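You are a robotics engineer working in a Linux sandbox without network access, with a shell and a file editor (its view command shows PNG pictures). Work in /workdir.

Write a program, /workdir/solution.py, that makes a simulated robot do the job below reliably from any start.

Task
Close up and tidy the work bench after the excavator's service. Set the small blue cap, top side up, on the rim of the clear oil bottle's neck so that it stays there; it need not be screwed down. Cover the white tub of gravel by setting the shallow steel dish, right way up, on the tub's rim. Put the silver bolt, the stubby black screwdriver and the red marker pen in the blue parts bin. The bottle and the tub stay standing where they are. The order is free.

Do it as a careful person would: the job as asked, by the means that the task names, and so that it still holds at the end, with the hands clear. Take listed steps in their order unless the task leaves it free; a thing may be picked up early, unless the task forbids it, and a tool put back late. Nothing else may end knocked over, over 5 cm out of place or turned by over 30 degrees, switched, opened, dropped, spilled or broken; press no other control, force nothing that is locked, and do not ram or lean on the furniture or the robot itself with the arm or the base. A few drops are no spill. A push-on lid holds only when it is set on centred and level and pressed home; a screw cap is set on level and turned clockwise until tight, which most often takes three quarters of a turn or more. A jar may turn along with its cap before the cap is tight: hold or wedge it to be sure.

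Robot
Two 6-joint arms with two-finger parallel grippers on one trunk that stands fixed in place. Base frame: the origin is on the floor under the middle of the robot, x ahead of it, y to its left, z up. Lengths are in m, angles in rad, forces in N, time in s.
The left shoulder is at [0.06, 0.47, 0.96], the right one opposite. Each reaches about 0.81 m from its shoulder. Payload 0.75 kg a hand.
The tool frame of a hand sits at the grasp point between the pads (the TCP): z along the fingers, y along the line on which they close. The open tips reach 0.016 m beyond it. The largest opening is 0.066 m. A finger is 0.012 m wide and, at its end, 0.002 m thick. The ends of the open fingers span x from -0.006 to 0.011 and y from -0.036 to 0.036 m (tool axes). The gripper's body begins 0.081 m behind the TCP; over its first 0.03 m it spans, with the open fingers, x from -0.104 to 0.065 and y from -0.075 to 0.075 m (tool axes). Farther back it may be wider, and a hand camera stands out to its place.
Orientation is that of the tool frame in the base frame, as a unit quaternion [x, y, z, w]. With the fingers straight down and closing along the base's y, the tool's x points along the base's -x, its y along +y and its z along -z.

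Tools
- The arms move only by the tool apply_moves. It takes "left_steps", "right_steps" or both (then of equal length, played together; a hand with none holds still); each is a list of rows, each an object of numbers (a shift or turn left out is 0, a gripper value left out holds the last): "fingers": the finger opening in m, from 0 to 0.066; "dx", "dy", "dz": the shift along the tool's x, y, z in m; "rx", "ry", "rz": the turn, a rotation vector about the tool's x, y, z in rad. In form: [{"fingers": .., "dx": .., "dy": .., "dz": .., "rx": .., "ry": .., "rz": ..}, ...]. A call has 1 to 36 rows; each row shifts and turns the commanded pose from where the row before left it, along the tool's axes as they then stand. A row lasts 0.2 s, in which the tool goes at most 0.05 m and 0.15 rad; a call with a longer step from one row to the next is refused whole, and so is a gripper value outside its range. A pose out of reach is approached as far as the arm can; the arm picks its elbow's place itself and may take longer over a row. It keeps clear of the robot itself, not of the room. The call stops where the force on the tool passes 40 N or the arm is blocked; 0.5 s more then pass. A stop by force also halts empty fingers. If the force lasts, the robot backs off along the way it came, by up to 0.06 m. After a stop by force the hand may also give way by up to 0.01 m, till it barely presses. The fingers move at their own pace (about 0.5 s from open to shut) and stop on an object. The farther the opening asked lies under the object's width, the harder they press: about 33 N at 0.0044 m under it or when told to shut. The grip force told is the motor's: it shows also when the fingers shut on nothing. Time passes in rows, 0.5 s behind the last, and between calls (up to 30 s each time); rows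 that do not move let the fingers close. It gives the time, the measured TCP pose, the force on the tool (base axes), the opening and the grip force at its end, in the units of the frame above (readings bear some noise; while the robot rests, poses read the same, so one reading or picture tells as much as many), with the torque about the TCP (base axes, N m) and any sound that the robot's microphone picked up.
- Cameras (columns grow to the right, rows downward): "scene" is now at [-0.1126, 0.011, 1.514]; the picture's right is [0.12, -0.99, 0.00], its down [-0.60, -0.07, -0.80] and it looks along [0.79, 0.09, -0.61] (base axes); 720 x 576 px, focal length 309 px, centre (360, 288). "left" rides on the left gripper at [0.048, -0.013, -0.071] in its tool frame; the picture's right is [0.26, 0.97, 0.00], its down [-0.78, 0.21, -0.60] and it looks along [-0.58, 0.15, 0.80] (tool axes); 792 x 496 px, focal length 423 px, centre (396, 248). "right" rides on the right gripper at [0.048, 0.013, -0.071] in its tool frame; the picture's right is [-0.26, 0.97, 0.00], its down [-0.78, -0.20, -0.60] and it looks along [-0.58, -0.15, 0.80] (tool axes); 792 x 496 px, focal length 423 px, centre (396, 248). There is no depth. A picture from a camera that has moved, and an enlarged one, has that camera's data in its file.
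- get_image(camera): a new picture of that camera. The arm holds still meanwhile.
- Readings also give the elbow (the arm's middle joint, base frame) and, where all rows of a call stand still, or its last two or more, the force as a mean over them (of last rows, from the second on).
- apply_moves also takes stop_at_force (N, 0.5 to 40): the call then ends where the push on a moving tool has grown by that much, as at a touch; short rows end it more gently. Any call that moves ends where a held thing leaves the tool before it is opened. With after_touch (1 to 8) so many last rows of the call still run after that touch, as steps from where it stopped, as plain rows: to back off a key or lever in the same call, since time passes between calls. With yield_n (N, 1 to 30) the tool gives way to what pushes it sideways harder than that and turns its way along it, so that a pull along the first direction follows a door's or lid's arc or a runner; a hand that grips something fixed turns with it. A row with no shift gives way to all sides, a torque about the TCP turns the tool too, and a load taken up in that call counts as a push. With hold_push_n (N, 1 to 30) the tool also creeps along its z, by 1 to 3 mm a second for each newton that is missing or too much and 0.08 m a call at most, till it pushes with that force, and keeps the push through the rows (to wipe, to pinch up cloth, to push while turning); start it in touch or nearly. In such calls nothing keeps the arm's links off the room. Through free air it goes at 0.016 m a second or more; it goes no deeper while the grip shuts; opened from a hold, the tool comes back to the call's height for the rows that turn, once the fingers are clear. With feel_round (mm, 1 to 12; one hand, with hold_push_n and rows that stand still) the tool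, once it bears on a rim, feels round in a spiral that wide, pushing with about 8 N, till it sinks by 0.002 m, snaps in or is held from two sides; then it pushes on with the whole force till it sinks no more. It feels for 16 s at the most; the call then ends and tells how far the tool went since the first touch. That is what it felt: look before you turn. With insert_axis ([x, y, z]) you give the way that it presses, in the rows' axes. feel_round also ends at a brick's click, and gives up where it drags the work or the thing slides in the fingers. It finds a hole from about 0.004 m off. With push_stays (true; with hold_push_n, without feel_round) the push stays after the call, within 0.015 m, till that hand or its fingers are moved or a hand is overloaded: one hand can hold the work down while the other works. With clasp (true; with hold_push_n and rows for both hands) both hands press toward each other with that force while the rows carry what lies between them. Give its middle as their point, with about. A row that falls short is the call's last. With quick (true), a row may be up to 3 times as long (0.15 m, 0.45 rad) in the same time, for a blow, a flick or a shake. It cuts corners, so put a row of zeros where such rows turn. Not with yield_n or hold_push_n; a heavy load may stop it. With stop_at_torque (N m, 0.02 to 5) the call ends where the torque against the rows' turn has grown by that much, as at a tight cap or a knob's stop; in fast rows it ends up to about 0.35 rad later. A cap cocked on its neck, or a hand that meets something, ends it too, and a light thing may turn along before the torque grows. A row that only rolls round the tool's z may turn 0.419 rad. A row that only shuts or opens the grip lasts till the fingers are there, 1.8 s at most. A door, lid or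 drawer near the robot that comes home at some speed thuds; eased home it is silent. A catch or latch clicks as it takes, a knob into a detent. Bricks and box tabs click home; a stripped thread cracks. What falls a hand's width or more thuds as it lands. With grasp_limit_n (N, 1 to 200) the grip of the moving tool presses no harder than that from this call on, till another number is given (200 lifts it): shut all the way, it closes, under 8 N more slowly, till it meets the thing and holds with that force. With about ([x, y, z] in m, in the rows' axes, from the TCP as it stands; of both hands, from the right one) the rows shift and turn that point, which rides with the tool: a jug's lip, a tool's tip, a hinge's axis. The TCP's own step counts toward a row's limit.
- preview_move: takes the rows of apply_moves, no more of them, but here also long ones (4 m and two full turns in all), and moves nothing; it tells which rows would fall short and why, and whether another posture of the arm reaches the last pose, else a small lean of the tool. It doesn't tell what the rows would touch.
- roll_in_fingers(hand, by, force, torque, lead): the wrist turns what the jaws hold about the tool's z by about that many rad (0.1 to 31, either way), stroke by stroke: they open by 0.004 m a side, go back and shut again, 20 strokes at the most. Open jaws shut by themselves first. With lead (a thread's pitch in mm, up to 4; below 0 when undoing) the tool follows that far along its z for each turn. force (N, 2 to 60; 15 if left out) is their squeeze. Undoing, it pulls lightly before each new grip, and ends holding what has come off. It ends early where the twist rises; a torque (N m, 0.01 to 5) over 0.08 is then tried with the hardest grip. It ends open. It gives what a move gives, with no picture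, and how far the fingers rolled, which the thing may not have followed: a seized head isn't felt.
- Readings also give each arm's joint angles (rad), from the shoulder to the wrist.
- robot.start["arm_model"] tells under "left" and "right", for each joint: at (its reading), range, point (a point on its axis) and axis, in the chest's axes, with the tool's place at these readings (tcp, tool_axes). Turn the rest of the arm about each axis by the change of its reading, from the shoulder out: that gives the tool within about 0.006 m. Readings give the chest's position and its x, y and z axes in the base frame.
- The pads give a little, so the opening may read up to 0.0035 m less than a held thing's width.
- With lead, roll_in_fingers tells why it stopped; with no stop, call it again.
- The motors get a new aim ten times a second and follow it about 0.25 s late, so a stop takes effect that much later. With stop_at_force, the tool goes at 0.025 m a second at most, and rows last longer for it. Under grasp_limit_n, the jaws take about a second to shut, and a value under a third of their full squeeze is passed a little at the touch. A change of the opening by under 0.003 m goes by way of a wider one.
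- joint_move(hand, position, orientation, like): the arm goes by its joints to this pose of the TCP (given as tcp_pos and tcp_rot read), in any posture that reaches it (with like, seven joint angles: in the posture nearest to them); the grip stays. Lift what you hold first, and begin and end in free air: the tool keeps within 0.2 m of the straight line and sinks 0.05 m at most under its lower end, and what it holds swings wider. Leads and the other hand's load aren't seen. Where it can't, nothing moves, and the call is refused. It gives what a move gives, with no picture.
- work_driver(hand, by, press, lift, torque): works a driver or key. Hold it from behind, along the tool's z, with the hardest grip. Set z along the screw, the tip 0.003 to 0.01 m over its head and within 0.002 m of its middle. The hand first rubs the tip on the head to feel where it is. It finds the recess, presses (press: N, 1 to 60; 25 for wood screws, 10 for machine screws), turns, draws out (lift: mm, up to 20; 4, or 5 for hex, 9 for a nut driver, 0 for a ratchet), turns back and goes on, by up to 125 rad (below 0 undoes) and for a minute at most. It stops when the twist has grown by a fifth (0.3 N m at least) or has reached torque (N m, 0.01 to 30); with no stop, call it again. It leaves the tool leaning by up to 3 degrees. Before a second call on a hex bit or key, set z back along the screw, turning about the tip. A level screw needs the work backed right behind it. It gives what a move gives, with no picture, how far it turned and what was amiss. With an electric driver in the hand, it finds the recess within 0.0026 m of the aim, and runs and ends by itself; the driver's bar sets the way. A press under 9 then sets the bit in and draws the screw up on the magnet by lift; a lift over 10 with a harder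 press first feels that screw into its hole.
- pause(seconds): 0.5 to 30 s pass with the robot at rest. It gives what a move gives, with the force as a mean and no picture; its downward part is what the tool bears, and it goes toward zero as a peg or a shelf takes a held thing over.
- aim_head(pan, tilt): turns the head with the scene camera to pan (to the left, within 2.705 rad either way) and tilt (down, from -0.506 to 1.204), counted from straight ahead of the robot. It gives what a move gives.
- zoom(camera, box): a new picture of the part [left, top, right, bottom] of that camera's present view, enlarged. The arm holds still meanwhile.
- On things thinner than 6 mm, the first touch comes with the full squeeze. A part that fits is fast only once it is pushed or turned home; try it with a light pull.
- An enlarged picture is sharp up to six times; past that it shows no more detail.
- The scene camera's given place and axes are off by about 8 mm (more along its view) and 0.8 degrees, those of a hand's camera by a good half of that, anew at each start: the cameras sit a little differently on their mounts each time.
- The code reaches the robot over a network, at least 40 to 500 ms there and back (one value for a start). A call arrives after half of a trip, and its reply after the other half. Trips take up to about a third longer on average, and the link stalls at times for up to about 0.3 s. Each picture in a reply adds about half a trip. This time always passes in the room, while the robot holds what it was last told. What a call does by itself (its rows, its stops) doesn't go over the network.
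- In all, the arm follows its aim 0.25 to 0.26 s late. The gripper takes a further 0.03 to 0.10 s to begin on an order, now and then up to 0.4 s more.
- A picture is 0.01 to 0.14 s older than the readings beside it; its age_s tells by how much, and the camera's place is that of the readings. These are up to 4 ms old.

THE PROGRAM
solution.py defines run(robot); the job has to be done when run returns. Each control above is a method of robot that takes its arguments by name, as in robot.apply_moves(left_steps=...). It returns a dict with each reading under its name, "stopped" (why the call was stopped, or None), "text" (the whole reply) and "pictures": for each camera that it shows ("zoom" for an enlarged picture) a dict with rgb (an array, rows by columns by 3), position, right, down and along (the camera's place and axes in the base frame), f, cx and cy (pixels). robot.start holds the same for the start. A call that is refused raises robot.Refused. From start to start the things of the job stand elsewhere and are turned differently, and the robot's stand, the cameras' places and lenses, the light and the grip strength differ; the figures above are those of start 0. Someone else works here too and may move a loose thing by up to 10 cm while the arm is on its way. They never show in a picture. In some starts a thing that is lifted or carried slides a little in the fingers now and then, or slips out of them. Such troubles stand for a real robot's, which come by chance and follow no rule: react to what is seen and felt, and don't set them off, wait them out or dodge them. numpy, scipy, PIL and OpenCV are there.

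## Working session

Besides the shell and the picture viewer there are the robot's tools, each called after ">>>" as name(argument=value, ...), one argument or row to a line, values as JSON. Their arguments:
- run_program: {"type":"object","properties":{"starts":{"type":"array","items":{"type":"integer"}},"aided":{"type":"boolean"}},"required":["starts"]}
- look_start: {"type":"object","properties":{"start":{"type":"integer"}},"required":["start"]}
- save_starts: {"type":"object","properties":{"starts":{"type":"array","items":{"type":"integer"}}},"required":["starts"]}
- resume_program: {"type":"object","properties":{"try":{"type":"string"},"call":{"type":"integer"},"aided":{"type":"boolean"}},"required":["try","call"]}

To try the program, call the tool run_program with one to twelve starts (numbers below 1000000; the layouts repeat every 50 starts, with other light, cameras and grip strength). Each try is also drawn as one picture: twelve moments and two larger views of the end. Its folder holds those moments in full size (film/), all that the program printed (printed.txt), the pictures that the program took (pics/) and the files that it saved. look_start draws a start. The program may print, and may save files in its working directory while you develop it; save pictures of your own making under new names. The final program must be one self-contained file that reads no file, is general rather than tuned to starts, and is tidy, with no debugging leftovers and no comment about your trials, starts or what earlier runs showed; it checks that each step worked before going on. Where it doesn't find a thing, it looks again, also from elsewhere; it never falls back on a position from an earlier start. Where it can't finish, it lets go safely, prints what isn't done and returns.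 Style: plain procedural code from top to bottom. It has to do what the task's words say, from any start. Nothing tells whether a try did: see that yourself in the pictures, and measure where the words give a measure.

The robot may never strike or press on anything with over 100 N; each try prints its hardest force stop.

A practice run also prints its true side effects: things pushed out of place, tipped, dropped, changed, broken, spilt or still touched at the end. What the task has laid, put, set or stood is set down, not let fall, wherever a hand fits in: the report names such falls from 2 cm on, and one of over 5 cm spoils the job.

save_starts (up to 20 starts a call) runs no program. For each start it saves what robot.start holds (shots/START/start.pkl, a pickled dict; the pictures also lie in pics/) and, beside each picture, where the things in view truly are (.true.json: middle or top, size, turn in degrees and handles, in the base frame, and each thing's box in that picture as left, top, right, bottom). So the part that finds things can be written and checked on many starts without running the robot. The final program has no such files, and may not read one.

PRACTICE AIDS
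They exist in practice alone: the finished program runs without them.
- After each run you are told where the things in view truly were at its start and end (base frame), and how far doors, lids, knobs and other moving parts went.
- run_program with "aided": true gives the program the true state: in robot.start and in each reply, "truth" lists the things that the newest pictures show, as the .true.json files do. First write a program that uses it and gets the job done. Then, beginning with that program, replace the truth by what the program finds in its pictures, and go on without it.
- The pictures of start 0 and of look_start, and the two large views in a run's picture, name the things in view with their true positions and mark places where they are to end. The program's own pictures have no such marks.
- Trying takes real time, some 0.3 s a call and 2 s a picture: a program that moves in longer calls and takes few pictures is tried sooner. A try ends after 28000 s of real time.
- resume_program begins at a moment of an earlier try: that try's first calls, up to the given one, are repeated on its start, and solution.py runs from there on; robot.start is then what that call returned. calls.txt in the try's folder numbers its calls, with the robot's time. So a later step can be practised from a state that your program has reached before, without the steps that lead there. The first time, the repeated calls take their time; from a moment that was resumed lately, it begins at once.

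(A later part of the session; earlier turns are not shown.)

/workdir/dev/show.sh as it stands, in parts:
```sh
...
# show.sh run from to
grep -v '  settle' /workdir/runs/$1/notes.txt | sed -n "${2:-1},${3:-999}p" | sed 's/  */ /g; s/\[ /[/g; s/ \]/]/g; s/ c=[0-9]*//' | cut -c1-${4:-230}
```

>>> run_program(
  starts=[50,51,55,56,57,58,60,61,62,64,65,66],
  aided=true,
)

```text
start 50: the program ran to its end; ended at 492 s after 210 calls; force stops 0; side effects: none; picture: runs/025_start50/film.png
truly, at the start (base frame, m): lid middle [0.54, -0.4, 0.908], turned -90.0 degrees; bottle of hydraulic oil middle [0.448, -0.296, 0.994], turned 173.0 degrees; steel parts dish middle [0.652, 0.054, 0.921], turned -89.0 degrees; tub of model gravel middle [0.409, -0.094, 0.943], turned -33.0 degrees; marker pen middle [0.444, 0.399, 0.909], turned 176.0 degrees; parts bin middle [0.457, 0.252, 0.962], turned 91.0 degrees; stubby screwdriver middle [0.472, 0.115, 0.916], turned -47.0 degrees; bolt middle [0.413, 0.034, 0.909], turned 6.0 degrees; kitchen scale tare button middle [0.634, 0.455, 0.919], slid to -0.0 (shut 0.0, open 0.002)
truly, at the end (base frame, m): lid middle [0.448, -0.296, 1.086], turned -117.0 degrees; bottle of hydraulic oil middle [0.448, -0.296, 0.994], turned 173.0 degrees; steel parts dish middle [0.41, -0.093, 0.996], turned -113.0 degrees; tub of model gravel middle [0.409, -0.094, 0.943], turned -33.0 degrees; marker pen middle [0.464, 0.252, 0.913], turned -88.0 degrees; parts bin middle [0.457, 0.252, 0.962], turned 91.0 degrees; stubby screwdriver middle [0.43, 0.267, 0.92], turned 88.0 degrees; bolt middle [0.507, 0.284, 0.913], turned 89.0 degrees
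truly, parts that move: kitchen scale tare button slides from 0 (shut) to 2 (open) mm: -0 at the start, -0 to -0 on the way, -0 at the end; left bench drawer slides from 0 (shut) to 340 (open) mm: 0 at the start, 0 to 0 on the way, 0 at the end; charger start key slides from 0 (shut) to 2 (open) mm: -0 at the start, -0 to -0 on the way, -0 at the end; right bench drawer slides from 0 (shut) to 340 (open) mm: 0 at the start, 0 to 0 on the way, 0 at the end; oil flow dial turns from -120 (shut) to 120 (open) degrees: 0 at the start, 0 to 0 on the way, 0 at the end; right stick turns from 0 (shut) to 25 (open) degrees: 0 at the start, 0 to 0 on the way, 0 at the end; right stick sideways turns from 0 (shut) to 25 (open) degrees: -0 at the start, -0 to -0 on the way, -0 at the end; right track lever turns from 0 (shut) to 25 (open) degrees: 0 at the start, 0 to 0 on the way, 0 at the end
[106 t=260 c=109] Setback: the bolt is not between the fingers.
[113 t=284 c=118] Setback: the bolt has to be gripped in another way.
[210 t=489 c=169] end: real 1364 views 94

start 51: the program ran to its end; ended at 439 s after 202 calls; force stops 0; side effects: none; picture: runs/025_start51/film.png
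truly, at the start (base frame, m): lid middle [0.49, -0.45, 0.908], turned -90.0 degrees; bottle of hydraulic oil middle [0.603, -0.368, 0.994], turned 33.0 degrees; steel parts dish middle [0.581, 0.005, 0.921], turned 115.0 degrees; tub of model gravel middle [0.408, -0.178, 0.943], turned -103.0 degrees; marker pen middle [0.365, 0.429, 0.909], turned -33.0 degrees; parts bin middle [0.434, 0.236, 0.962], turned 77.0 degrees; stubby screwdriver middle [0.339, 0.068, 0.916], turned -106.0 degrees; bolt middle [0.415, -0.063, 0.909], turned -122.0 degrees; kitchen scale tare button middle [0.584, 0.405, 0.919], slid to -0.0 (shut 0.0, open 0.002); right bench drawer middle [0.468, -0.32, 0.789], slid to 0.0 (shut 0.0, open 0.34); kitchen scale middle [0.67, 0.46, 0.909], turned -90.0 degrees
truly, at the end (base frame, m): lid middle [0.603, -0.368, 1.086], turned -94.0 degrees; bottle of hydraulic oil middle [0.603, -0.368, 0.994], turned 33.0 degrees; steel parts dish middle [0.409, -0.177, 0.996], turned 126.0 degrees; tub of model gravel middle [0.408, -0.178, 0.943], turned -103.0 degrees; marker pen middle [0.443, 0.235, 0.913], turned 77.0 degrees; parts bin middle [0.434, 0.236, 0.962], turned 77.0 degrees; stubby screwdriver middle [0.376, 0.24, 0.92], turned 72.0 degrees; bolt middle [0.482, 0.196, 0.913], turned -103.0 degrees; kitchen scale tare button middle [0.584, 0.405, 0.919], slid to -0.0 (shut 0.0, open 0.002); right bench drawer middle [0.468, -0.32, 0.789], slid to 0.0 (shut 0.0, open 0.34)
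truly, parts that move: kitchen scale tare button slides from 0 (shut) to 2 (open) mm: -0 at the start, -0 to -0 on the way, -0 at the end; right bench drawer slides from 0 (shut) to 340 (open) mm: 0 at the start, 0 to 0 on the way, 0 at the end; left bench drawer slides from 0 (shut) to 340 (open) mm: 0 at the start, 0 to 0 on the way, 0 at the end; charger start key slides from 0 (shut) to 2 (open) mm: -0 at the start, -0 to -0 on the way, -0 at the end; oil flow dial turns from -120 (shut) to 120 (open) degrees: 0 at the start, 0 to 0 on the way, 0 at the end; transmitter power switch slides from -12 (shut) to 0 (open) mm: -0 at the start, -0 to -0 on the way, -0 at the end; right stick turns from 0 (shut) to 25 (open) degrees: 0 at the start, 0 to 0 on the way, 0 at the end; right stick sideways turns from 0 (shut) to 25 (open) degrees: -0 at the start, -0 to -0 on the way, -0 at the end
[202 t=437 c=133] end: real 1209 views 90

start 55: the program ran to its end; ended at 454 s after 224 calls; force stops 0; side effects: none; picture: runs/025_start55/film.png
truly, at the start (base frame, m): lid middle [0.54, -0.45, 0.908], turned -90.0 degrees; bottle of hydraulic oil middle [0.42, -0.379, 0.994], turned 154.0 degrees; steel parts dish middle [0.62, 0.01, 0.921], turned -90.0 degrees; tub of model gravel middle [0.58, -0.171, 0.943], turned -50.0 degrees; marker pen middle [0.416, 0.358, 0.909], turned -174.0 degrees; parts bin middle [0.576, 0.228, 0.962], turned -87.0 degrees; stubby screwdriver middle [0.474, 0.091, 0.916], turned -165.0 degrees; bolt middle [0.467, -0.014, 0.909], turned -100.0 degrees; kitchen scale tare button middle [0.634, 0.405, 0.919], slid to -0.0 (shut 0.0, open 0.002)
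truly, at the end (base frame, m): lid middle [0.42, -0.379, 1.086], turned -59.0 degrees; bottle of hydraulic oil middle [0.42, -0.379, 0.994], turned 154.0 degrees; steel parts dish middle [0.581, -0.172, 0.996], turned -78.0 degrees; tub of model gravel middle [0.58, -0.171, 0.943], turned -49.0 degrees; marker pen middle [0.579, 0.229, 0.913], turned -127.0 degrees; parts bin middle [0.576, 0.228, 0.962], turned -87.0 degrees; stubby screwdriver middle [0.521, 0.227, 0.92], turned -93.0 degrees; bolt middle [0.632, 0.206, 0.912], turned -69.0 degrees
truly, parts that move: kitchen scale tare button slides from 0 (shut) to 2 (open) mm: -0 at the start, -0 to -0 on the way, -0 at the end; left bench drawer slides from 0 (shut) to 340 (open) mm: 0 at the start, 0 to 0 on the way, 0 at the end; charger start key slides from 0 (shut) to 2 (open) mm: -0 at the start, -0 to -0 on the way, -0 at the end; right bench drawer slides from 0 (shut) to 340 (open) mm: 0 at the start, 0 to 0 on the way, 0 at the end; right stick sideways turns from 0 (shut) to 25 (open) degrees: -0 at the start, -0 to -0 on the way, -0 at the end; left stick sideways turns from 0 (shut) to 25 (open) degrees: -0 at the start, -0 to -0 on the way, -0 at the end; transmitter power switch slides from -12 (shut) to 0 (open) mm: -0 at the start, -0 to -0 on the way, -0 at the end; oil flow dial turns from -120 (shut) to 120 (open) degrees: 0 at the start, 0 to 0 on the way, 0 at the end
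[224 t=453 c=172] end: real 1400 views 100

start 56: the program ran to its end; ended at 451 s after 241 calls; force stops 2, the hardest at 40 N; side effects: none; picture: runs/025_start56/film.png
truly, at the start (base frame, m): lid middle [0.49, -0.4, 0.908], turned -90.0 degrees; bottle of hydraulic oil middle [0.44, -0.235, 0.994], turned -74.0 degrees; steel parts dish middle [0.559, 0.066, 0.921], turned -72.0 degrees; tub of model gravel middle [0.49, -0.1, 0.943], turned -90.0 degrees; marker pen middle [0.399, 0.557, 0.909], turned -24.0 degrees; parts bin middle [0.427, 0.358, 0.962], turned -164.0 degrees; stubby screwdriver middle [0.393, 0.015, 0.916], turned 103.0 degrees; bolt middle [0.321, 0.032, 0.909], turned -97.0 degrees
truly, at the end (base frame, m): lid middle [0.44, -0.235, 1.086], turned -114.0 degrees; bottle of hydraulic oil middle [0.44, -0.235, 0.994], turned -74.0 degrees; steel parts dish middle [0.491, -0.1, 0.996], turned -142.0 degrees; tub of model gravel middle [0.49, -0.1, 0.943], turned -90.0 degrees; marker pen middle [0.422, 0.391, 0.913], turned 16.0 degrees; parts bin middle [0.429, 0.359, 0.962], turned -165.0 degrees; stubby screwdriver middle [0.443, 0.332, 0.92], turned -162.0 degrees; left bench drawer middle [0.468, 0.315, 0.789], slid to 0.0 (shut 0.0, open 0.34)
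truly, parts that move: left bench drawer slides from 0 (shut) to 340 (open) mm: 0 at the start, 0 to 0 on the way, 0 at the end; charger start key slides from 0 (shut) to 2 (open) mm: -0 at the start, -0 to -0 on the way, -0 at the end; kitchen scale tare button slides from 0 (shut) to 2 (open) mm: -0 at the start, -0 to -0 on the way, -0 at the end; right bench drawer slides from 0 (shut) to 340 (open) mm: 0 at the start, 0 to 0 on the way, 0 at the end; oil flow dial turns from -120 (shut) to 120 (open) degrees: 0 at the start, 0 to 0 on the way, 0 at the end; transmitter power switch slides from -12 (shut) to 0 (open) mm: -0 at the start, -0 to -0 on the way, -0 at the end; right stick turns from 0 (shut) to 25 (open) degrees: 0 at the start, 0 to 0 on the way, 0 at the end; right stick sideways turns from 0 (shut) to 25 (open) degrees: -0 at the start, -0 to -0 on the way, -0 at the end
[148 t=302 c=102] Setback: the left arm was stopped: stopped in row 6 (left hand): the force on the tool passed its limit at 40 N (the readings are from after the stop); the commanded pose is now the measured one.
[155 t=316 c=105] Setback: the left arm was stopped: stopped in row 7 (left hand): the force on the tool passed its limit at 40 N (the readings are from after the stop); the commanded pose is now the measured one.
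[241 t=450 c=139] end: real 1260 views 112

start 57: the program ran to its end; ended at 400 s after 198 calls; force stops 0; side effects: none; picture: runs/025_start57/film.png
truly, at the start (base frame, m): lid middle [0.44, -0.4, 0.908], turned -90.0 degrees; bottle of hydraulic oil middle [0.38, -0.22, 0.994], turned 8.0 degrees; steel parts dish middle [0.51, 0.06, 0.921], turned -90.0 degrees; tub of model gravel middle [0.493, -0.089, 0.943], turned -4.0 degrees; marker pen middle [0.418, 0.507, 0.909], turned -143.0 degrees; parts bin middle [0.435, 0.292, 0.962], turned -88.0 degrees; stubby screwdriver middle [0.29, 0.123, 0.916], turned 110.0 degrees; bolt middle [0.331, -0.051, 0.909], turned -138.0 degrees; kitchen scale tare button middle [0.534, 0.455, 0.919], slid to -0.0 (shut 0.0, open 0.002); kitchen scale middle [0.62, 0.51, 0.909], turned -90.0 degrees; left bench drawer middle [0.418, 0.315, 0.789], slid to 0.0 (shut 0.0, open 0.34); right bench drawer middle [0.418, -0.27, 0.789], slid to 0.0 (shut 0.0, open 0.34)
truly, at the end (base frame, m): lid middle [0.38, -0.22, 1.086], turned 132.0 degrees; bottle of hydraulic oil middle [0.38, -0.22, 0.994], turned 8.0 degrees; steel parts dish middle [0.492, -0.09, 0.996], turned -121.0 degrees; tub of model gravel middle [0.493, -0.089, 0.943], turned -4.0 degrees; marker pen middle [0.42, 0.293, 0.913], turned 93.0 degrees; parts bin middle [0.435, 0.292, 0.962], turned -88.0 degrees; stubby screwdriver middle [0.484, 0.291, 0.92], turned 91.0 degrees; bolt middle [0.376, 0.264, 0.913], turned -88.0 degrees; kitchen scale middle [0.62, 0.51, 0.909], turned -90.0 degrees; left bench drawer middle [0.418, 0.315, 0.789], slid to 0.0 (shut 0.0, open 0.34); right bench drawer middle [0.418, -0.27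, 0.789], slid to 0.0 (shut 0.0, open 0.34)
truly, parts that move: kitchen scale tare button slides from 0 (shut) to 2 (open) mm: -0 at the start, -0 to -0 on the way, -0 at the end; left bench drawer slides from 0 (shut) to 340 (open) mm: 0 at the start, 0 to 0 on the way, 0 at the end; right bench drawer slides from 0 (shut) to 340 (open) mm: 0 at the start, 0 to 0 on the way, 0 at the end; charger start key slides from 0 (shut) to 2 (open) mm: -0 at the start, -0 to -0 on the way, -0 at the end; oil flow dial turns from -120 (shut) to 120 (open) degrees: 0 at the start, 0 to 0 on the way, 0 at the end; transmitter power switch slides from -12 (shut) to 0 (open) mm: -0 at the start, -0 to -0 on the way, -0 at the end; left stick turns from 0 (shut) to 25 (open) degrees: 0 at the start, 0 to 0 on the way, 0 at the end; left stick sideways turns from 0 (shut) to 25 (open) degrees: -0 at the start, -0 to -0 on the way, -0 at the end
[198 t=399 c=132] end: real 1140 views 88

start 58: the program ran to its end; ended at 410 s after 205 calls; force stops 0; side effects: none; picture: runs/025_start58/film.png
truly, at the start (base frame, m): lid middle [0.49, -0.25, 0.908], turned -90.0 degrees; bottle of hydraulic oil middle [0.461, -0.097, 0.994], turned 78.0 degrees; steel parts dish middle [0.592, 0.199, 0.921], turned -176.0 degrees; tub of model gravel middle [0.544, 0.036, 0.943], turned 82.0 degrees; marker pen middle [0.354, 0.449, 0.909], turned -77.0 degrees; parts bin middle [0.562, 0.404, 0.962], turned 72.0 degrees; stubby screwdriver middle [0.324, 0.227, 0.916], turned 98.0 degrees; bolt middle [0.434, 0.17, 0.909], turned -115.0 degrees
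truly, at the end (base frame, m): lid middle [0.461, -0.097, 1.086], turned -68.0 degrees; bottle of hydraulic oil middle [0.461, -0.097, 0.994], turned 78.0 degrees; steel parts dish middle [0.545, 0.036, 0.996], turned 143.0 degrees; tub of model gravel middle [0.544, 0.036, 0.943], turned 82.0 degrees; marker pen middle [0.553, 0.405, 0.913], turned 72.0 degrees; parts bin middle [0.562, 0.404, 0.962], turned 72.0 degrees; stubby screwdriver middle [0.606, 0.391, 0.92], turned -106.0 degrees; left bench drawer middle [0.468, 0.465, 0.789], slid to 0.0 (shut 0.0, open 0.34)
truly, parts that move: left bench drawer slides from 0 (shut) to 340 (open) mm: 0 at the start, 0 to 0 on the way, 0 at the end; kitchen scale tare button slides from 0 (shut) to 2 (open) mm: -0 at the start, -0 to -0 on the way, -0 at the end; charger start key slides from 0 (shut) to 2 (open) mm: -0 at the start, -0 to -0 on the way, -0 at the end; oil flow dial turns from -120 (shut) to 120 (open) degrees: 0 at the start, 0 to 0 on the way, 0 at the end; transmitter power switch slides from -12 (shut) to 0 (open) mm: -0 at the start, -0 to -0 on the way, -0 at the end; right stick turns from 0 (shut) to 25 (open) degrees: 0 at the start, 0 to 0 on the way, 0 at the end; right stick sideways turns from 0 (shut) to 25 (open) degrees: -0 at the start, -0 to -0 on the way, -0 at the end; right track lever turns from 0 (shut) to 25 (open) degrees: 0 at the start, 0 to 0 on the way, 0 at the end
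[205 t=408 c=131] end: real 1148 views 92

start 60: the program ran to its end; ended at 405 s after 196 calls; force stops 0; side effects: none; picture: runs/025_start60/film.png
truly, at the start (base frame, m): lid middle [0.44, -0.4, 0.908], turned -90.0 degrees; bottle of hydraulic oil middle [0.335, -0.212, 0.994], turned 82.0 degrees; steel parts dish middle [0.525, 0.064, 0.921], turned -8.0 degrees; tub of model gravel middle [0.49, -0.13, 0.943], turned -80.0 degrees; marker pen middle [0.33, 0.498, 0.909], turned 151.0 degrees; parts bin middle [0.538, 0.304, 0.962], turned 89.0 degrees; stubby screwdriver middle [0.351, 0.079, 0.916], turned -160.0 degrees; bolt middle [0.335, -0.051, 0.909], turned -90.0 degrees; kitchen scale tare button middle [0.534, 0.455, 0.919], slid to -0.0 (shut 0.0, open 0.002); kitchen scale middle [0.62, 0.51, 0.909], turned -90.0 degrees; left bench drawer middle [0.418, 0.315, 0.789], slid to 0.0 (shut 0.0, open 0.34); right bench drawer middle [0.418, -0.27, 0.789], slid to 0.0 (shut 0.0, open 0.34)
truly, at the end (base frame, m): lid middle [0.335, -0.212, 1.086], turned 73.0 degrees; bottle of hydraulic oil middle [0.335, -0.212, 0.994], turned 82.0 degrees; steel parts dish middle [0.494, -0.132, 0.996], turned 49.0 degrees; tub of model gravel middle [0.49, -0.13, 0.943], turned -80.0 degrees; marker pen middle [0.539, 0.305, 0.913], turned 68.0 degrees; parts bin middle [0.538, 0.304, 0.962], turned 89.0 degrees; stubby screwdriver middle [0.591, 0.293, 0.92], turned 88.0 degrees; bolt middle [0.5, 0.325, 0.913], turned 90.0 degrees; kitchen scale middle [0.62, 0.51, 0.909], turned -90.0 degrees; left bench drawer middle [0.418, 0.315, 0.789], slid to 0.0 (shut 0.0, open 0.34); right bench drawer middle [0.418, -0.27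, 0.789], slid to 0.0 (shut 0.0, open 0.34)
truly, parts that move: kitchen scale tare button slides from 0 (shut) to 2 (open) mm: -0 at the start, -0 to -0 on the way, -0 at the end; left bench drawer slides from 0 (shut) to 340 (open) mm: 0 at the start, 0 to 0 on the way, 0 at the end; right bench drawer slides from 0 (shut) to 340 (open) mm: 0 at the start, 0 to 0 on the way, 0 at the end; charger start key slides from 0 (shut) to 2 (open) mm: -0 at the start, -0 to -0 on the way, -0 at the end; oil flow dial turns from -120 (shut) to 120 (open) degrees: 0 at the start, 0 to 0 on the way, 0 at the end; transmitter power switch slides from -12 (shut) to 0 (open) mm: -0 at the start, -0 to -0 on the way, -0 at the end; left stick turns from 0 (shut) to 25 (open) degrees: 0 at the start, 0 to 0 on the way, 0 at the end; right stick turns from 0 (shut) to 25 (open) degrees: 0 at the start, 0 to 0 on the way, 0 at the end
[196 t=403 c=146] end: real 1219 views 88

start 61: the program ran to its end; ended at 676 s after 353 calls; force stops 2, the hardest at 40 N; side effects: none; picture: runs/025_start61/film.png
truly, at the start (base frame, m): lid middle [0.54, -0.45, 0.908], turned -90.0 degrees; bottle of hydraulic oil middle [0.451, -0.294, 0.994], turned 51.0 degrees; steel parts dish middle [0.62, 0.01, 0.921], turned -90.0 degrees; tub of model gravel middle [0.598, -0.226, 0.943], turned 165.0 degrees; marker pen middle [0.409, 0.33, 0.909], turned 92.0 degrees; parts bin middle [0.57, 0.219, 0.962], turned -73.0 degrees; stubby screwdriver middle [0.41, 0.06, 0.916], turned -178.0 degrees; bolt middle [0.423, -0.062, 0.909], turned -66.0 degrees; kitchen scale tare button middle [0.634, 0.405, 0.919], slid to -0.0 (shut 0.0, open 0.002)
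truly, at the end (base frame, m): lid middle [0.451, -0.294, 1.086], turned -175.0 degrees; bottle of hydraulic oil middle [0.451, -0.294, 0.994], turned 51.0 degrees; steel parts dish middle [0.606, -0.227, 0.996], turned -156.0 degrees; tub of model gravel middle [0.598, -0.226, 0.943], turned 164.0 degrees; marker pen middle [0.574, 0.217, 0.912], turned -89.0 degrees; parts bin middle [0.57, 0.219, 0.962], turned -73.0 degrees; stubby screwdriver middle [0.611, 0.224, 0.92], turned 124.0 degrees; bolt middle [0.528, 0.237, 0.911], turned 103.0 degrees
truly, parts that move: kitchen scale tare button slides from 0 (shut) to 2 (open) mm: -0 at the start, -0 to -0 on the way, -0 at the end; left bench drawer slides from 0 (shut) to 340 (open) mm: 0 at the start, 0 to 0 on the way, 0 at the end; charger start key slides from 0 (shut) to 2 (open) mm: -0 at the start, -0 to -0 on the way, -0 at the end; right bench drawer slides from 0 (shut) to 340 (open) mm: 0 at the start, 0 to 0 on the way, 0 at the end; right stick sideways turns from 0 (shut) to 25 (open) degrees: -0 at the start, -0 to -0 on the way, -0 at the end; left stick sideways turns from 0 (shut) to 25 (open) degrees: -0 at the start, -0 to -0 on the way, -0 at the end; transmitter power switch slides from -12 (shut) to 0 (open) mm: -0 at the start, -0 to -0 on the way, -0 at the end; right stick turns from 0 (shut) to 25 (open) degrees: 0 at the start, 0 to 0 on the way, 0 at the end
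[55 t=119 c=66] Setback: the marker is not in the fingers.
[101 t=195 c=78] Setback: the left arm was stopped: stopped in row 22 (left hand): the held thing left the tool; the commanded pose is now the measured one.
[165 t=313 c=104] Setback: the screwdriver is not where it was expected.
[270 t=520 c=154] Setback: the right arm was stopped: stopped in row 3 (right hand): the force on the tool passed its limit at 40 N (the readings are from after the stop); the commanded pose is now the measured one.
[271 t=521 c=154] Setback: the right arm was stopped: stopped in row 6 (right hand): the force on the tool passed its limit at 40 N (the readings are from after the stop); the commanded pose is now the measured one.
[353 t=675 c=177] end: real 1694 views 139

start 62: the program ran to its end; ended at 379 s after 195 calls; force stops 0; side effects: none; picture: runs/025_start62/film.png
truly, at the start (base frame, m): lid middle [0.49, -0.45, 0.908], turned -90.0 degrees; bottle of hydraulic oil middle [0.422, -0.384, 0.994], turned 9.0 degrees; steel parts dish middle [0.57, 0.01, 0.921], turned -90.0 degrees; tub of model gravel middle [0.441, -0.163, 0.943], turned -58.0 degrees; marker pen middle [0.392, 0.414, 0.909], turned 55.0 degrees; parts bin middle [0.511, 0.234, 0.962], turned -99.0 degrees; stubby screwdriver middle [0.344, 0.089, 0.916], turned -169.0 degrees; bolt middle [0.403, -0.042, 0.909], turned 172.0 degrees; kitchen scale tare button middle [0.584, 0.405, 0.919], slid to -0.0 (shut 0.0, open 0.002); right bench drawer middle [0.468, -0.32, 0.789], slid to 0.0 (shut 0.0, open 0.34); kitchen scale middle [0.67, 0.46, 0.909], turned -90.0 degrees
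truly, at the end (base frame, m): lid middle [0.422, -0.384, 1.086], turned 97.0 degrees; bottle of hydraulic oil middle [0.422, -0.384, 0.994], turned 9.0 degrees; steel parts dish middle [0.443, -0.164, 0.996], turned -77.0 degrees; tub of model gravel middle [0.441, -0.163, 0.943], turned -58.0 degrees; marker pen middle [0.496, 0.235, 0.913], turned 64.0 degrees; parts bin middle [0.511, 0.234, 0.962], turned -99.0 degrees; stubby screwdriver middle [0.556, 0.22, 0.92], turned 82.0 degrees; bolt middle [0.452, 0.269, 0.913], turned -94.0 degrees; right bench drawer middle [0.468, -0.32, 0.789], slid to 0.0 (shut 0.0, open 0.34)
truly, parts that move: kitchen scale tare button slides from 0 (shut) to 2 (open) mm: -0 at the start, -0 to -0 on the way, -0 at the end; right bench drawer slides from 0 (shut) to 340 (open) mm: 0 at the start, 0 to 0 on the way, 0 at the end; left bench drawer slides from 0 (shut) to 340 (open) mm: 0 at the start, 0 to 0 on the way, 0 at the end; charger start key slides from 0 (shut) to 2 (open) mm: -0 at the start, -0 to -0 on the way, -0 at the end; right stick sideways turns from 0 (shut) to 25 (open) degrees: -0 at the start, -0 to -0 on the way, -0 at the end; left stick sideways turns from 0 (shut) to 25 (open) degrees: -0 at the start, -0 to -0 on the way, -0 at the end; oil flow dial turns from -120 (shut) to 120 (open) degrees: 0 at the start, 0 to 0 on the way, 0 at the end; transmitter power switch slides from -12 (shut) to 0 (open) mm: -0 at the start, -0 to -0 on the way, -0 at the end
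[195 t=378 c=143] end: real 1201 views 88

start 64: the program ran to its end; ended at 467 s after 202 calls; force stops 0; side effects: none; picture: runs/025_start64/film.png
truly, at the start (base frame, m): lid middle [0.54, -0.3, 0.908], turned -90.0 degrees; bottle of hydraulic oil middle [0.452, -0.133, 0.994], turned -70.0 degrees; steel parts dish middle [0.62, 0.16, 0.921], turned -90.0 degrees; tub of model gravel middle [0.566, -0.004, 0.943], turned -78.0 degrees; marker pen middle [0.438, 0.493, 0.909], turned -175.0 degrees; parts bin middle [0.536, 0.349, 0.962], turned -79.0 degrees; stubby screwdriver middle [0.441, 0.163, 0.916], turned 85.0 degrees; bolt middle [0.438, -0.024, 0.909], turned 145.0 degrees; kitchen scale tare button middle [0.634, 0.555, 0.919], slid to -0.0 (shut 0.0, open 0.002); left bench drawer middle [0.518, 0.415, 0.789], slid to 0.0 (shut 0.0, open 0.34)
truly, at the end (base frame, m): lid middle [0.452, -0.133, 1.086], turned -109.0 degrees; bottle of hydraulic oil middle [0.452, -0.133, 0.994], turned -70.0 degrees; steel parts dish middle [0.569, -0.006, 0.996], turned -141.0 degrees; tub of model gravel middle [0.566, -0.004, 0.943], turned -78.0 degrees; marker pen middle [0.527, 0.346, 0.913], turned 83.0 degrees; parts bin middle [0.536, 0.349, 0.962], turned -79.0 degrees; stubby screwdriver middle [0.482, 0.346, 0.92], turned -78.0 degrees; bolt middle [0.578, 0.332, 0.913], turned 104.0 degrees; left bench drawer middle [0.518, 0.415, 0.789], slid to 0.0 (shut 0.0, open 0.34)
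truly, parts that move: kitchen scale tare button slides from 0 (shut) to 2 (open) mm: -0 at the start, -0 to -0 on the way, -0 at the end; left bench drawer slides from 0 (shut) to 340 (open) mm: 0 at the start, 0 to 0 on the way, 0 at the end; right bench drawer slides from 0 (shut) to 340 (open) mm: 0 at the start, 0 to 0 on the way, 0 at the end; oil flow dial turns from -120 (shut) to 120 (open) degrees: 0 at the start, 0 to 0 on the way, 0 at the end; charger start key slides from 0 (shut) to 2 (open) mm: -0 at the start, -0 to -0 on the way, -0 at the end; transmitter power switch slides from -12 (shut) to 0 (open) mm: -0 at the start, -0 to -0 on the way, -0 at the end; right stick turns from 0 (shut) to 25 (open) degrees: 0 at the start, 0 to 0 on the way, 0 at the end; right stick sideways turns from 0 (shut) to 25 (open) degrees: -0 at the start, -0 to -0 on the way, -0 at the end
[202 t=463 c=128] end: real 1195 views 88

start 65: the program ran to its end; ended at 383 s after 201 calls; force stops 0; side effects: none; picture: runs/025_start65/film.png
truly, at the start (base frame, m): lid middle [0.59, -0.45, 0.908], turned -90.0 degrees; bottle of hydraulic oil middle [0.456, -0.356, 0.994], turned -79.0 degrees; steel parts dish middle [0.675, -0.1, 0.921], turned -175.0 degrees; tub of model gravel middle [0.478, -0.145, 0.943], turned -25.0 degrees; marker pen middle [0.547, 0.461, 0.909], turned -117.0 degrees; parts bin middle [0.541, 0.222, 0.962], turned 179.0 degrees; stubby screwdriver middle [0.465, 0.052, 0.916], turned -1.0 degrees; bolt middle [0.475, -0.038, 0.909], turned 8.0 degrees
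truly, at the end (base frame, m): lid middle [0.456, -0.356, 1.086], turned -138.0 degrees; bottle of hydraulic oil middle [0.456, -0.356, 0.994], turned -79.0 degrees; steel parts dish middle [0.482, -0.148, 0.996], turned 157.0 degrees; tub of model gravel middle [0.478, -0.145, 0.943], turned -25.0 degrees; marker pen middle [0.54, 0.225, 0.913], turned -162.0 degrees; parts bin middle [0.541, 0.222, 0.962], turned 179.0 degrees; stubby screwdriver middle [0.553, 0.272, 0.92], turned 3.0 degrees; bolt middle [0.57, 0.183, 0.912], turned -24.0 degrees
truly, parts that move: kitchen scale tare button slides from 0 (shut) to 2 (open) mm: -0 at the start, -0 to -0 on the way, -0 at the end; left bench drawer slides from 0 (shut) to 340 (open) mm: 0 at the start, 0 to 0 on the way, 0 at the end; right bench drawer slides from 0 (shut) to 340 (open) mm: 0 at the start, 0 to 0 on the way, 0 at the end; charger start key slides from 0 (shut) to 2 (open) mm: -0 at the start, -0 to -0 on the way, -0 at the end; oil flow dial turns from -120 (shut) to 120 (open) degrees: 0 at the start, 0 to 0 on the way, 0 at the end; transmitter power switch slides from -12 (shut) to 0 (open) mm: -0 at the start, -0 to -0 on the way, -0 at the end; right stick turns from 0 (shut) to 25 (open) degrees: 0 at the start, 0 to 0 on the way, 0 at the end; right stick sideways turns from 0 (shut) to 25 (open) degrees: -0 at the start, -0 to -0 on the way, -0 at the end
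[201 t=382 c=146] end: real 1236 views 88

start 66: the program ran to its end; ended at 517 s after 251 calls; force stops 0; side effects: none; picture: runs/025_start66/film.png
truly, at the start (base frame, m): lid middle [0.54, -0.35, 0.908], turned -90.0 degrees; bottle of hydraulic oil middle [0.405, -0.115, 0.994], turned 167.0 degrees; steel parts dish middle [0.624, 0.118, 0.921], turned -170.0 degrees; tub of model gravel middle [0.599, -0.163, 0.943], turned -54.0 degrees; marker pen middle [0.517, 0.497, 0.909], turned 30.0 degrees; parts bin middle [0.555, 0.298, 0.962], turned -91.0 degrees; stubby screwdriver middle [0.371, 0.17, 0.916], turned 98.0 degrees; bolt middle [0.46, 0.086, 0.909], turned -7.0 degrees; kitchen scale tare button middle [0.634, 0.505, 0.919], slid to -0.0 (shut 0.0, open 0.002); left bench drawer middle [0.518, 0.365, 0.789], slid to 0.0 (shut 0.0, open 0.34)
truly, at the end (base frame, m): lid middle [0.405, -0.115, 1.086], turned -108.0 degrees; bottle of hydraulic oil middle [0.405, -0.115, 0.994], turned 167.0 degrees; steel parts dish middle [0.601, -0.162, 0.996], turned 159.0 degrees; tub of model gravel middle [0.599, -0.163, 0.943], turned -54.0 degrees; marker pen middle [0.546, 0.298, 0.912], turned -76.0 degrees; parts bin middle [0.555, 0.298, 0.962], turned -91.0 degrees; stubby screwdriver middle [0.5, 0.288, 0.92], turned 85.0 degrees; left bench drawer middle [0.518, 0.365, 0.789], slid to 0.0 (shut 0.0, open 0.34)
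truly, parts that move: kitchen scale tare button slides from 0 (shut) to 2 (open) mm: -0 at the start, -0 to -0 on the way, -0 at the end; left bench drawer slides from 0 (shut) to 340 (open) mm: 0 at the start, 0 to 0 on the way, 0 at the end; right bench drawer slides from 0 (shut) to 340 (open) mm: 0 at the start, 0 to 0 on the way, 0 at the end; charger start key slides from 0 (shut) to 2 (open) mm: -0 at the start, -0 to -0 on the way, -0 at the end; oil flow dial turns from -120 (shut) to 120 (open) degrees: 0 at the start, 0 to 0 on the way, 0 at the end; transmitter power switch slides from -12 (shut) to 0 (open) mm: -0 at the start, -0 to -0 on the way, -0 at the end; right stick turns from 0 (shut) to 25 (open) degrees: 0 at the start, 0 to 0 on the way, 0 at the end; right stick sideways turns from 0 (shut) to 25 (open) degrees: -0 at the start, -0 to -0 on the way, -0 at the end
[251 t=515 c=197] end: real 1489 views 111
```

```bash
cd /workdir/dev; for s in 56 58 66; do echo == $s; grep -E 'bolt' ../runs/025_start$s/notes.txt | grep -v search | tail -3 | sed 's/  */ /g' | cut -c1-200; done; echo; echo == 50; grep -n . ../runs/025_start50/notes.txt | sed 's/  */ /g; s/\[ /[/g; s/ \]/]/g; s/ c=[0-9]*//' | awk -F'[][ ]' '$2>=96 && $2<=125' | cut -c1-200; echo == 56;  grep -n . ../runs/025_start56/notes.txt | sed 's/  */ /g; s/\[ /[/g; s/ \]/]/g; s/ c=[0-9]*//' | awk -F'[][ ]' '$2>=128 && $2<=175' | cut -c1-220
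```

```text
== 56
[119 t=246 c=84] look 53 tcp [435. 431. 929.] gap 8.6 | bin 0.00/0.0 0.22/0.9 moved 0.0mm 0d err [5.4 1. 0.5] z 962 tilt 0 | bolt 0.07/0.5 0.00/0.0 moved 0.0mm 0d err [ 4.8 3.6 -1.3] z 920 tilt 3 
[125 t=257 c=86] look 55 tcp [435. 416. 979.] gap 19.6 | bolt 0.30/1.0 0.00/0.0 moved 0.8mm 0d err [ 4.4 3.5 -0.7] z 913 tilt 0 
[241 t=450 c=139] stock set() {'marker': True, 'screwdriver': True, 'bolt': True, 'dish': True, 'cap': True}
== 58
[128 t=279 c=100] look 57 tcp [506. 400. 930.] gap 8.6 | bin 0.02/0.0 0.14/0.8 moved 0.0mm 0d err [0.3 5.4 0.5] z 962 tilt 0 | bolt 0.09/0.3 0.00/0.0 moved 1.6mm 1d err [-1.2 2. 0.4] z 919 tilt 11 
[134 t=289 c=102] look 59 tcp [504. 402. 982.] gap 19.3 | bolt 0.31/0.7 0.00/0.0 moved 14.9mm 176d err [ 3.5 12.2 0.3] z 912 tilt 60 
[205 t=408 c=131] stock set() {'marker': True, 'screwdriver': True, 'bolt': True, 'dish': True, 'cap': True}
== 66
[125 t=258 c=117] look 55 tcp [587. 277. 932.] gap 8.2 | bin -0.02/0.0 0.15/0.7 moved 0.0mm 0d err [-6.4 8.1 0.5] z 962 tilt 0 | bolt -0.06/0.5 -0.01/0.2 moved 0.0mm 0d err [-3.6 9.5 -3.1] z 920 tilt 
[131 t=268 c=120] look 57 tcp [576. 279. 987.] gap 19.3 | bolt 0.22/0.8 -0.12/0.5 moved 1.5mm 1d err [-5.9 11.8 -0.7] z 913 tilt 0 
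[251 t=515 c=196] stock set() {'marker': True, 'screwdriver': True, 'bolt': True, 'dish': True, 'cap': True}

== 50
42:[96 t=227] look 41 tcp [426. 246. 994.] gap 44.7 | screwdriver 0.13/1.0 0.01/0.2 moved 4.1mm 0d err [1.8 1.4 -2.] z 920 tilt 0 
43:[96 t=227] PLAN bolt left bin g0 cost 0.82 worst 0.49 lean 15.00
44:[97 t=238] fingers 19.5 -> 19.9
45:[100 t=244] look 43 tcp [414. 42. 1030.] gap 19.9 | bolt 0.27/0.5 0.29/1.0 moved 0.5mm 2d err [1.6 2.5 -1.7] z 909 tilt 0 
46:[101 t=251] settle [-0.2 -1.1 0.5]
47:[103 t=251] look 45 tcp [413. 42. 948.] gap 19.9 | bolt 0.28/0.8 0.14/0.7 moved 0.4mm 0d err [1.9 2.3 -1.7] z 909 tilt 0 
48:[103 t=251] settle [0.3 -0.5 0.5]
49:[106 t=260] look 47 tcp [414. 39. 923.] gap 19.9 | bolt 0.02/0.1 0.09/0.0 moved 8.8mm 88d err [-45.7 63. -1.7] z 909 tilt 0 
50:[106 t=260] Setback: the bolt is not between the fingers.
51:[107 t=263] fingers 19.5 -> 19.9
52:[108 t=266] PLAN bolt left bin g0 cost 0.57 worst 0.53 lean 12.00
53:[109 t=273] fingers 19.5 -> 19.9
54:[111 t=284] settle [1.4 -0.1 -0.8]
55:[113 t=284] look 49 tcp [413. 47. 948.] gap 19.9 | bolt 0.00/0.0 0.16/1.0 moved 72.0mm 77d err [-5.7 3.2 -1.7] z 909 tilt 0 
56:[113 t=284] Setback: the bolt has to be gripped in another way.
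57:[114 t=288] fingers 19.5 -> 19.9
58:[115 t=290] PLAN bolt left bin g0 cost 2.64 worst 0.98 lean 24.00
59:[116 t=298] fingers 19.5 -> 19.9
60:[118 t=309] settle [0.9 -1.8 0.9]
61:[120 t=309] look 51 tcp [455. -1. 948.] gap 19.9 | bolt 0.15/0.8 0.14/0.8 moved 1.6mm 1d err [-4.1 3.1 -1.7] z 909 tilt 0 
62:[120 t=309] settle [2.3 -1.5 0.5]
63:[123 t=313] look 53 tcp [455. -9. 925.] gap 19.9 | bolt -0.15/0.7 0.00/0.6 moved 0.7mm 1d err [-4.7 2.8 -1.7] z 909 tilt 0 
64:[124 t=317] settle [-0.1 -0.5 0.2]
65:[125 t=318] fingers 0.0 -> 8.3
== 56
61:[130 t=276] look 57 tcp [521. 131. 1043.] gap 25.6 | dish 0.19/0.4 0.24/0.8 moved 0.0mm 0d err [5.9 1.4 0.] z 921 tilt 0 
62:[131 t=280] settle [0. 0.1 0.3]
63:[133 t=280] look 59 tcp [520. 133. 960.] gap 25.6 | dish 0.12/0.6 0.22/0.5 moved 0.5mm 0d err [6.4 1.5 0.] z 921 tilt 0 
64:[133 t=280] settle [-0.5 -0.1 0.1]
65:[136 t=282] look 61 tcp [524. 128. 935.] gap 25.6 | dish 0.13/0.5 0.17/0.6 moved 0.0mm 0d err [6.4 1.5 0.] z 921 tilt 0 
66:[137 t=285] settle [-0.3 0.7 0.7]
67:[138 t=286] fingers 0.0 -> 2.5
68:[141 t=288] look 63 tcp [525. 123. 949.] gap 2.6 | tub 0.00/0.0 0.47/1.0 moved 0.8mm 0d err [7.4 0.3 -0.5] z 943 tilt 0 | dish 0.10/0.3 0.13/0.5 moved 1.1mm 3d err [7.3 1.6 -0.2] z 935 tilt 2 
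69:[144 t=292] look 65 tcp [511. 49. 1040.] gap 2.4 | tub 0.00/0.0 0.29/0.8 moved 0.5mm 0d err [7.9 0.1 -0.5] z 943 tilt 0 | dish 0.06/0.3 0.29/0.6 moved 0.9mm 0d err [5.2 1.6 1.2] z 1025 tilt 1 
70:[145 t=298] settle [1.1 1.1 1.4]
71:[147 t=298] look 67 tcp [504. -32. 1028.] gap 2.4 | tub -0.00/0.0 0.23/0.6 moved 0.0mm 0d err [7.9 0.1 -0.5] z 943 tilt 0 | dish 0.05/0.3 0.21/0.8 moved 2.8mm 1d err [6.2 0.6 0.5] z 1012 tilt 1 
72:[148 t=302] TEXT stopped in row 6 (left hand): the force on the tool passed its limit at 40 N (the readings are from after the stop); the commanded pose is now the measured one []
73:[148 t=302] settle [2.9 2.1 -2.]
74:[148 t=302] Setback: the left arm was stopped: stopped in row 6 (left hand): the force on the tool passed its limit at 40 N (the readings are from after the stop); the commanded pose is now the measured one.
75:[151 t=306] look 69 tcp [495. -15. 1039.] gap 2.4 | tub 0.00/0.0 0.21/0.6 moved 0.0mm 0d err [7.9 0.1 -0.5] z 943 tilt 0 | dish 0.04/0.3 0.22/0.8 moved 0.0mm 0d err [6.7 0.2 1.2] z 1030 tilt 10 
76:[152 t=312] settle [0.3 0. -1.2]
77:[154 t=312] look 71 tcp [499. -29. 1030.] gap 2.4 | tub 0.01/0.0 0.23/0.6 moved 0.0mm 0d err [7.9 0.1 -0.5] z 943 tilt 0 | dish 0.05/0.3 0.22/0.8 moved 0.5mm 1d err [6.3 1.3 0.8] z 1015 tilt 0 
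78:[155 t=316] TEXT stopped in row 7 (left hand): the force on the tool passed its limit at 40 N (the readings are from after the stop); the commanded pose is now the measured one []
79:[155 t=316] settle [-0.8 -0.4 -0.2]
80:[155 t=316] Setback: the left arm was stopped: stopped in row 7 (left hand): the force on the tool passed its limit at 40 N (the readings are from after the stop); the commanded pose is now the measured one.
81:[158 t=319] look 73 tcp [492. -22. 1036.] gap 2.4 | dish 0.04/0.3 0.23/0.8 moved 0.9mm 1d err [6. 0.4 0.8] z 1028 tilt 10 
82:[161 t=324] look 75 tcp [367. 164. 1036.] gap 2.4 | dish 0.09/0.3 0.29/0.7 moved 3.4mm 2d err [4.4 1.9 3.3] z 1019 tilt 0 
83:[163 t=329] settle [0.5 -1.1 -0.8]
84:[165 t=329] look 77 tcp [377. 164. 946.] gap 2.4 | dish 0.09/0.3 0.34/0.7 moved 0.7mm 0d err [3. 1.6 2.7] z 931 tilt 2 
85:[168 t=333] settle [1.3 1.9 -1.4]
86:[169 t=334] fingers 26.0 -> 26.4
87:[173 t=337] look 79 tcp [373. 173. 980.] gap 26.4 | dish 0.10/0.6 0.36/0.8 moved 2.3mm 0d err [5.6 1.3 0.] z 921 tilt 0 
88:[173 t=337] PLAN dish right tub g0 cost 0.03 worst 0.14 lean 23.00
89:[175 t=352] fingers 26.0 -> 25.8
```

```bash
cd /workdir/dev; cat > rng.sh <<'E'
#!/bin/bash
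# rng.sh run fromcall tocall [width]
sed 's/  */ /g; s/\[ /[/g; s/ \]/]/g; s/ c=[0-9]*//; s/ t=[0-9]*//; s/stopped in row.*passed its limit/LIMIT/; s/(the readings.*//' /workdir/runs/$1/notes.txt | awk -F'[][]' -v a=$2 -v b=$3 '$2+0>=a && $2+0<=b' | cut -c1-${4:-200}
E
chmod +x rng.sh; ./rng.sh 025_start61 41 110; echo ...; ./rng.sh 025_start61 150 175; echo ...; ./rng.sh 025_start61 250 325
```

```text
[41] search bin 1.84/6.3 err [4.3 -3.7 0.5] z 962 tilt 0
[41] search tub 2.98/7.5 err [2.3 -5.5 -0.5] z 943 tilt 0
[41] search dish 1.24/5.9 err [3.3 -4.6 0.] z 921 tilt 0
[41] search bottle 1.18/6.0 err [1.4 -5. 0.] z 994 tilt 0
[41] search cap 1.43/6.5 err [0.6 -5.2 0.] z 908 tilt 0
[41] search marker 1.58/6.4 err [3.6 -3. 0.] z 909 tilt 0
[41] search screwdriver 1.66/6.7 err [3.7 -4. -3.] z 916 tilt 0
[41] search bolt 1.69/5.7 err [3.2 -4.3 -1.7] z 909 tilt 0
[41] PLAN marker left bin g0 cost 2.81 worst 1.00 lean 3.00
[42] fingers 29.0 -> 29.4
[45] look 15 tcp [413. 358. 1030.] gap 29.4 | marker 0.18/0.5 0.34/1.0 moved 0.0mm 0d err [3.6 -3. 0.] z 909 tilt 0 
[46] settle [-0.4 0.1 -0.]
[48] look 17 tcp [413. 351. 946.] gap 29.4 | marker 0.25/0.6 0.32/0.9 moved 0.0mm 0d err [3.6 -3. 0.] z 909 tilt 0 
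[48] settle [-0.7 0.1 0.1]
[51] look 19 tcp [413. 349. 920.] gap 29.4 | marker 0.19/0.6 0.16/0.7 moved 0.0mm 0d err [3.6 -3. 0.] z 909 tilt 0 
[53] settle [1.2 -0.9 -1.7]
[54] fingers 0.0 -> 18.3
[55] Setback: the marker is not in the fingers.
[56] fingers 29.0 -> 29.0
[84] stock set() {'marker': False, 'screwdriver': False, 'bolt': False, 'dish': False, 'cap': False}
[84] PLAN marker left bin g0 cost 2.30 worst 1.00 lean 15.00
[85] fingers 29.0 -> 29.0
[88] look 29 tcp [408. 367. 1031.] gap 29.0 | marker 0.10/0.2 0.36/1.0 moved 1.0mm 0d err [3.6 -2.9 0.] z 909 tilt 0 
[89] settle [0.3 -1.6 0.9]
[91] look 31 tcp [411. 368. 947.] gap 29.0 | marker 0.18/0.5 0.30/0.9 moved 0.3mm 0d err [3.9 -3. 0.] z 909 tilt 0 
[91] settle [0.2 -1.1 1.1]
[94] look 33 tcp [411. 369. 925.] gap 29.0 | marker 0.13/0.5 0.22/0.7 moved 0.0mm 0d err [3.9 -3. 0.] z 909 tilt 0 
[96] settle [-0.8 -0.3 -2.]
[97] fingers 0.0 -> 19.2
[100] look 35 tcp [411. 366. 939.] gap 19.0 | bin 0.00/0.0 0.46/1.0 moved 0.0mm 0d err [4.3 -3.7 0.5] z 962 tilt 0 | marker 0.10/0.3 0.18/0.7 moved 1.4mm 1d err [5.1 -1.8 -1.] z 926 tilt 9 
[101] TEXT stopped in row 22 (left hand): the held thing left the tool; the commanded pose is now the measured one []
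[101] Setback: the left arm was stopped: stopped in row 22 (left hand): the held thing left the tool; the commanded pose is now the measured one.
[102] fingers 29.0 -> 29.0
...
[150] settle [1.4 -1.7 1.8]
[152] look 55 tcp [561. 185. 930.] gap 18.9 | bin 0.04/0.0 0.20/0.6 moved 0.0mm 0d err [5. -3.2 0.5] z 962 tilt 0 | marker 0.04/0.2 0.05/0.5 moved 1.5mm 1d err [3.1 -3.8 -0.3] z 919 tilt 168 
[153] settle [0.4 0.5 0.2]
[154] fingers 29.0 -> 29.1
[158] look 57 tcp [554. 177. 982.] gap 29.1 | marker 0.06/0.3 0.22/1.0 moved 0.9mm 2d err [3.3 -4.2 1.] z 913 tilt 162 
[158] PLAN screwdriver left bin g0 cost 0.90 worst 0.58 lean 18.00
[159] fingers 45.0 -> 45.1
[162] look 59 tcp [439. 58. 1036.] gap 45.1 | screwdriver 0.10/0.2 0.30/1.0 moved 0.0mm 0d err [3.7 -4. -3.] z 916 tilt 0 
[163] settle [1.8 -0.9 1.8]
[165] look 61 tcp [446. 58. 948.] gap 45.1 | screwdriver -0.32/0.5 -0.41/0.7 moved 0.0mm 0d err [-87.3 8. -3.] z 916 tilt 0 {'screwdriver'}
[165] Setback: the screwdriver is not where it was expected.
[166] fingers 45.0 -> 45.1
...
[251] fingers 26.0 -> 26.0
[254] look 99 tcp [537. 0. 1033.] gap 26.0 | dish 0.12/0.3 0.15/0.5 moved 0.0mm 0d err [3.3 -4.6 0.] z 921 tilt 0 
[257] settle [0.4 -0.3 1.3]
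[259] look 101 tcp [544. 7. 960.] gap 26.0 | dish 0.04/0.1 0.07/0.4 moved 0.0mm 0d err [3.3 -4.6 0.] z 921 tilt 0 
[259] settle [0. -0.4 1.]
[262] look 103 tcp [551. 4. 939.] gap 26.0 | dish 0.02/0.1 0.06/0.4 moved 0.0mm 0d err [3.3 -4.6 0.] z 921 tilt 0 
[265] settle [-1.9 -0.6 1.8]
[266] fingers 0.0 -> 3.1
[269] look 105 tcp [552. 4. 947.] gap 3.3 | tub 0.00/0.0 0.18/0.3 moved 0.0mm 0d err [2.3 -5.5 -0.5] z 943 tilt 0 | dish 0.02/0.1 0.03/0.4 moved 2.8mm 5d err [3.3 -4.3 0.1] z 933 tilt 4 
[270] TEXT LIMIT at 40 N 
[270] Setback: the right arm was stopped: LIMIT at 40 N 
[271] TEXT LIMIT at 40 N 
[271] Setback: the right arm was stopped: LIMIT at 40 N 
[273] look 107 tcp [549. 0. 937.] gap 3.4 | tub 0.00/0.0 0.26/0.3 moved 0.0mm 0d err [2.3 -5.5 -0.5] z 943 tilt 0 | dish 0.02/0.1 0.04/0.3 moved 0.8mm 0d err [2.5 -4.7 -0.5] z 924 tilt 4 
[278] look 109 tcp [564. -166. 1110.] gap 3.4 | tub 0.00/0.0 0.20/0.8 moved 1.4mm 0d err [3.7 -5.9 -0.5] z 943 tilt 0 | dish -0.01/0.1 -0.01/0.1 moved 1.1mm 1d err [-1.7 -6. 1.6] z 1104 tilt 17 
[279] settle [-0.9 -0.9 2.3]
[281] look 111 tcp [574. -168. 1022.] gap 2.5 | tub 0.00/0.0 0.20/0.4 moved 0.0mm 0d err [3.7 -5.9 -0.5] z 943 tilt 0 | dish -0.00/0.1 -0.00/0.0 moved 0.8mm 1d err [-3.8 -5.2 3.4] z 1007 tilt 4 
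[284] settle [2.4 0.8 -0.4]
[285] fingers 26.0 -> 25.8
[289] look 113 tcp [560. -162. 1055.] gap 25.8 | dish 0.07/0.2 -0.04/0.1 moved 4.7mm 0d err [0.4 -5.1 0.] z 996 tilt 0 
[289] PLAN cap right bottle g0 cost 0.01 worst 0.07 lean 7.00
[290] fingers 50.0 -> 49.7
[294] look 115 tcp [536. -460. 1044.] gap 49.7 | cap 0.39/1.0 0.36/1.0 moved 0.4mm 0d err [0.3 -5.4 0.] z 908 tilt 0 
[297] settle [-1.1 -1. 0.9]
[299] look 117 tcp [538. -460. 946.] gap 49.7 | cap 0.39/1.0 0.29/0.8 moved 0.0mm 0d err [0.3 -5.4 0.] z 908 tilt 0 
[299] settle [-1.1 -0.9 0.9]
[302] look 119 tcp [541. -461. 925.] gap 49.7 | cap 0.32/1.0 0.20/0.5 moved 0.0mm 0d err [0.3 -5.4 0.] z 908 tilt 0 
[304] settle [0.2 -0.4 1.]
[305] fingers 0.0 -> 32.6
[308] look 121 tcp [537. -458. 938.] gap 32.6 | bottle 0.00/0.0 0.26/1.0 moved 0.0mm 0d err [1.4 -5. 0.] z 994 tilt 0 | cap 0.28/0.6 0.09/0.3 moved 0.5mm 0d err [-0.4 -5. -0.4] z 929 tilt 0 
[312] look 123 tcp [496. -364. 1132.] gap 32.6 | bottle 0.12/0.2 0.35/1.0 moved 0.6mm 0d err [0.9 -5.2 0.] z 994 tilt 0 | cap 0.18/0.6 0.09/0.2 moved 0.0mm 0d err [0.5 -6.1 0.5] z 1121 tilt 20 
[314] settle [-0.5 -0.1 -2.7]
[316] look 125 tcp [447. -299. 1120.] gap 32.0 | bottle 0.16/0.3 0.31/1.0 moved 0.4mm 0d err [0.6 -5. 0.] z 994 tilt 0 | cap 0.15/0.6 0.17/0.4 moved 0.5mm 1d err [1.1 -4.7 0.8] z 1110 tilt 0 
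[318] settle [0.5 -0. 0.1]
[320] look 127 tcp [448. -298. 1108.] gap 32.0 | bottle 0.17/0.3 0.33/0.8 moved 0.3mm 0d err [0.9 -5. 0.] z 994 tilt 0 | cap 0.16/0.6 0.17/0.4 moved 0.0mm 0d err [1.1 -5.1 0.9] z 1098 tilt 0 
[321] settle [-0.6 -0.1 -0.3]
[322] fingers 50.0 -> 50.2
```

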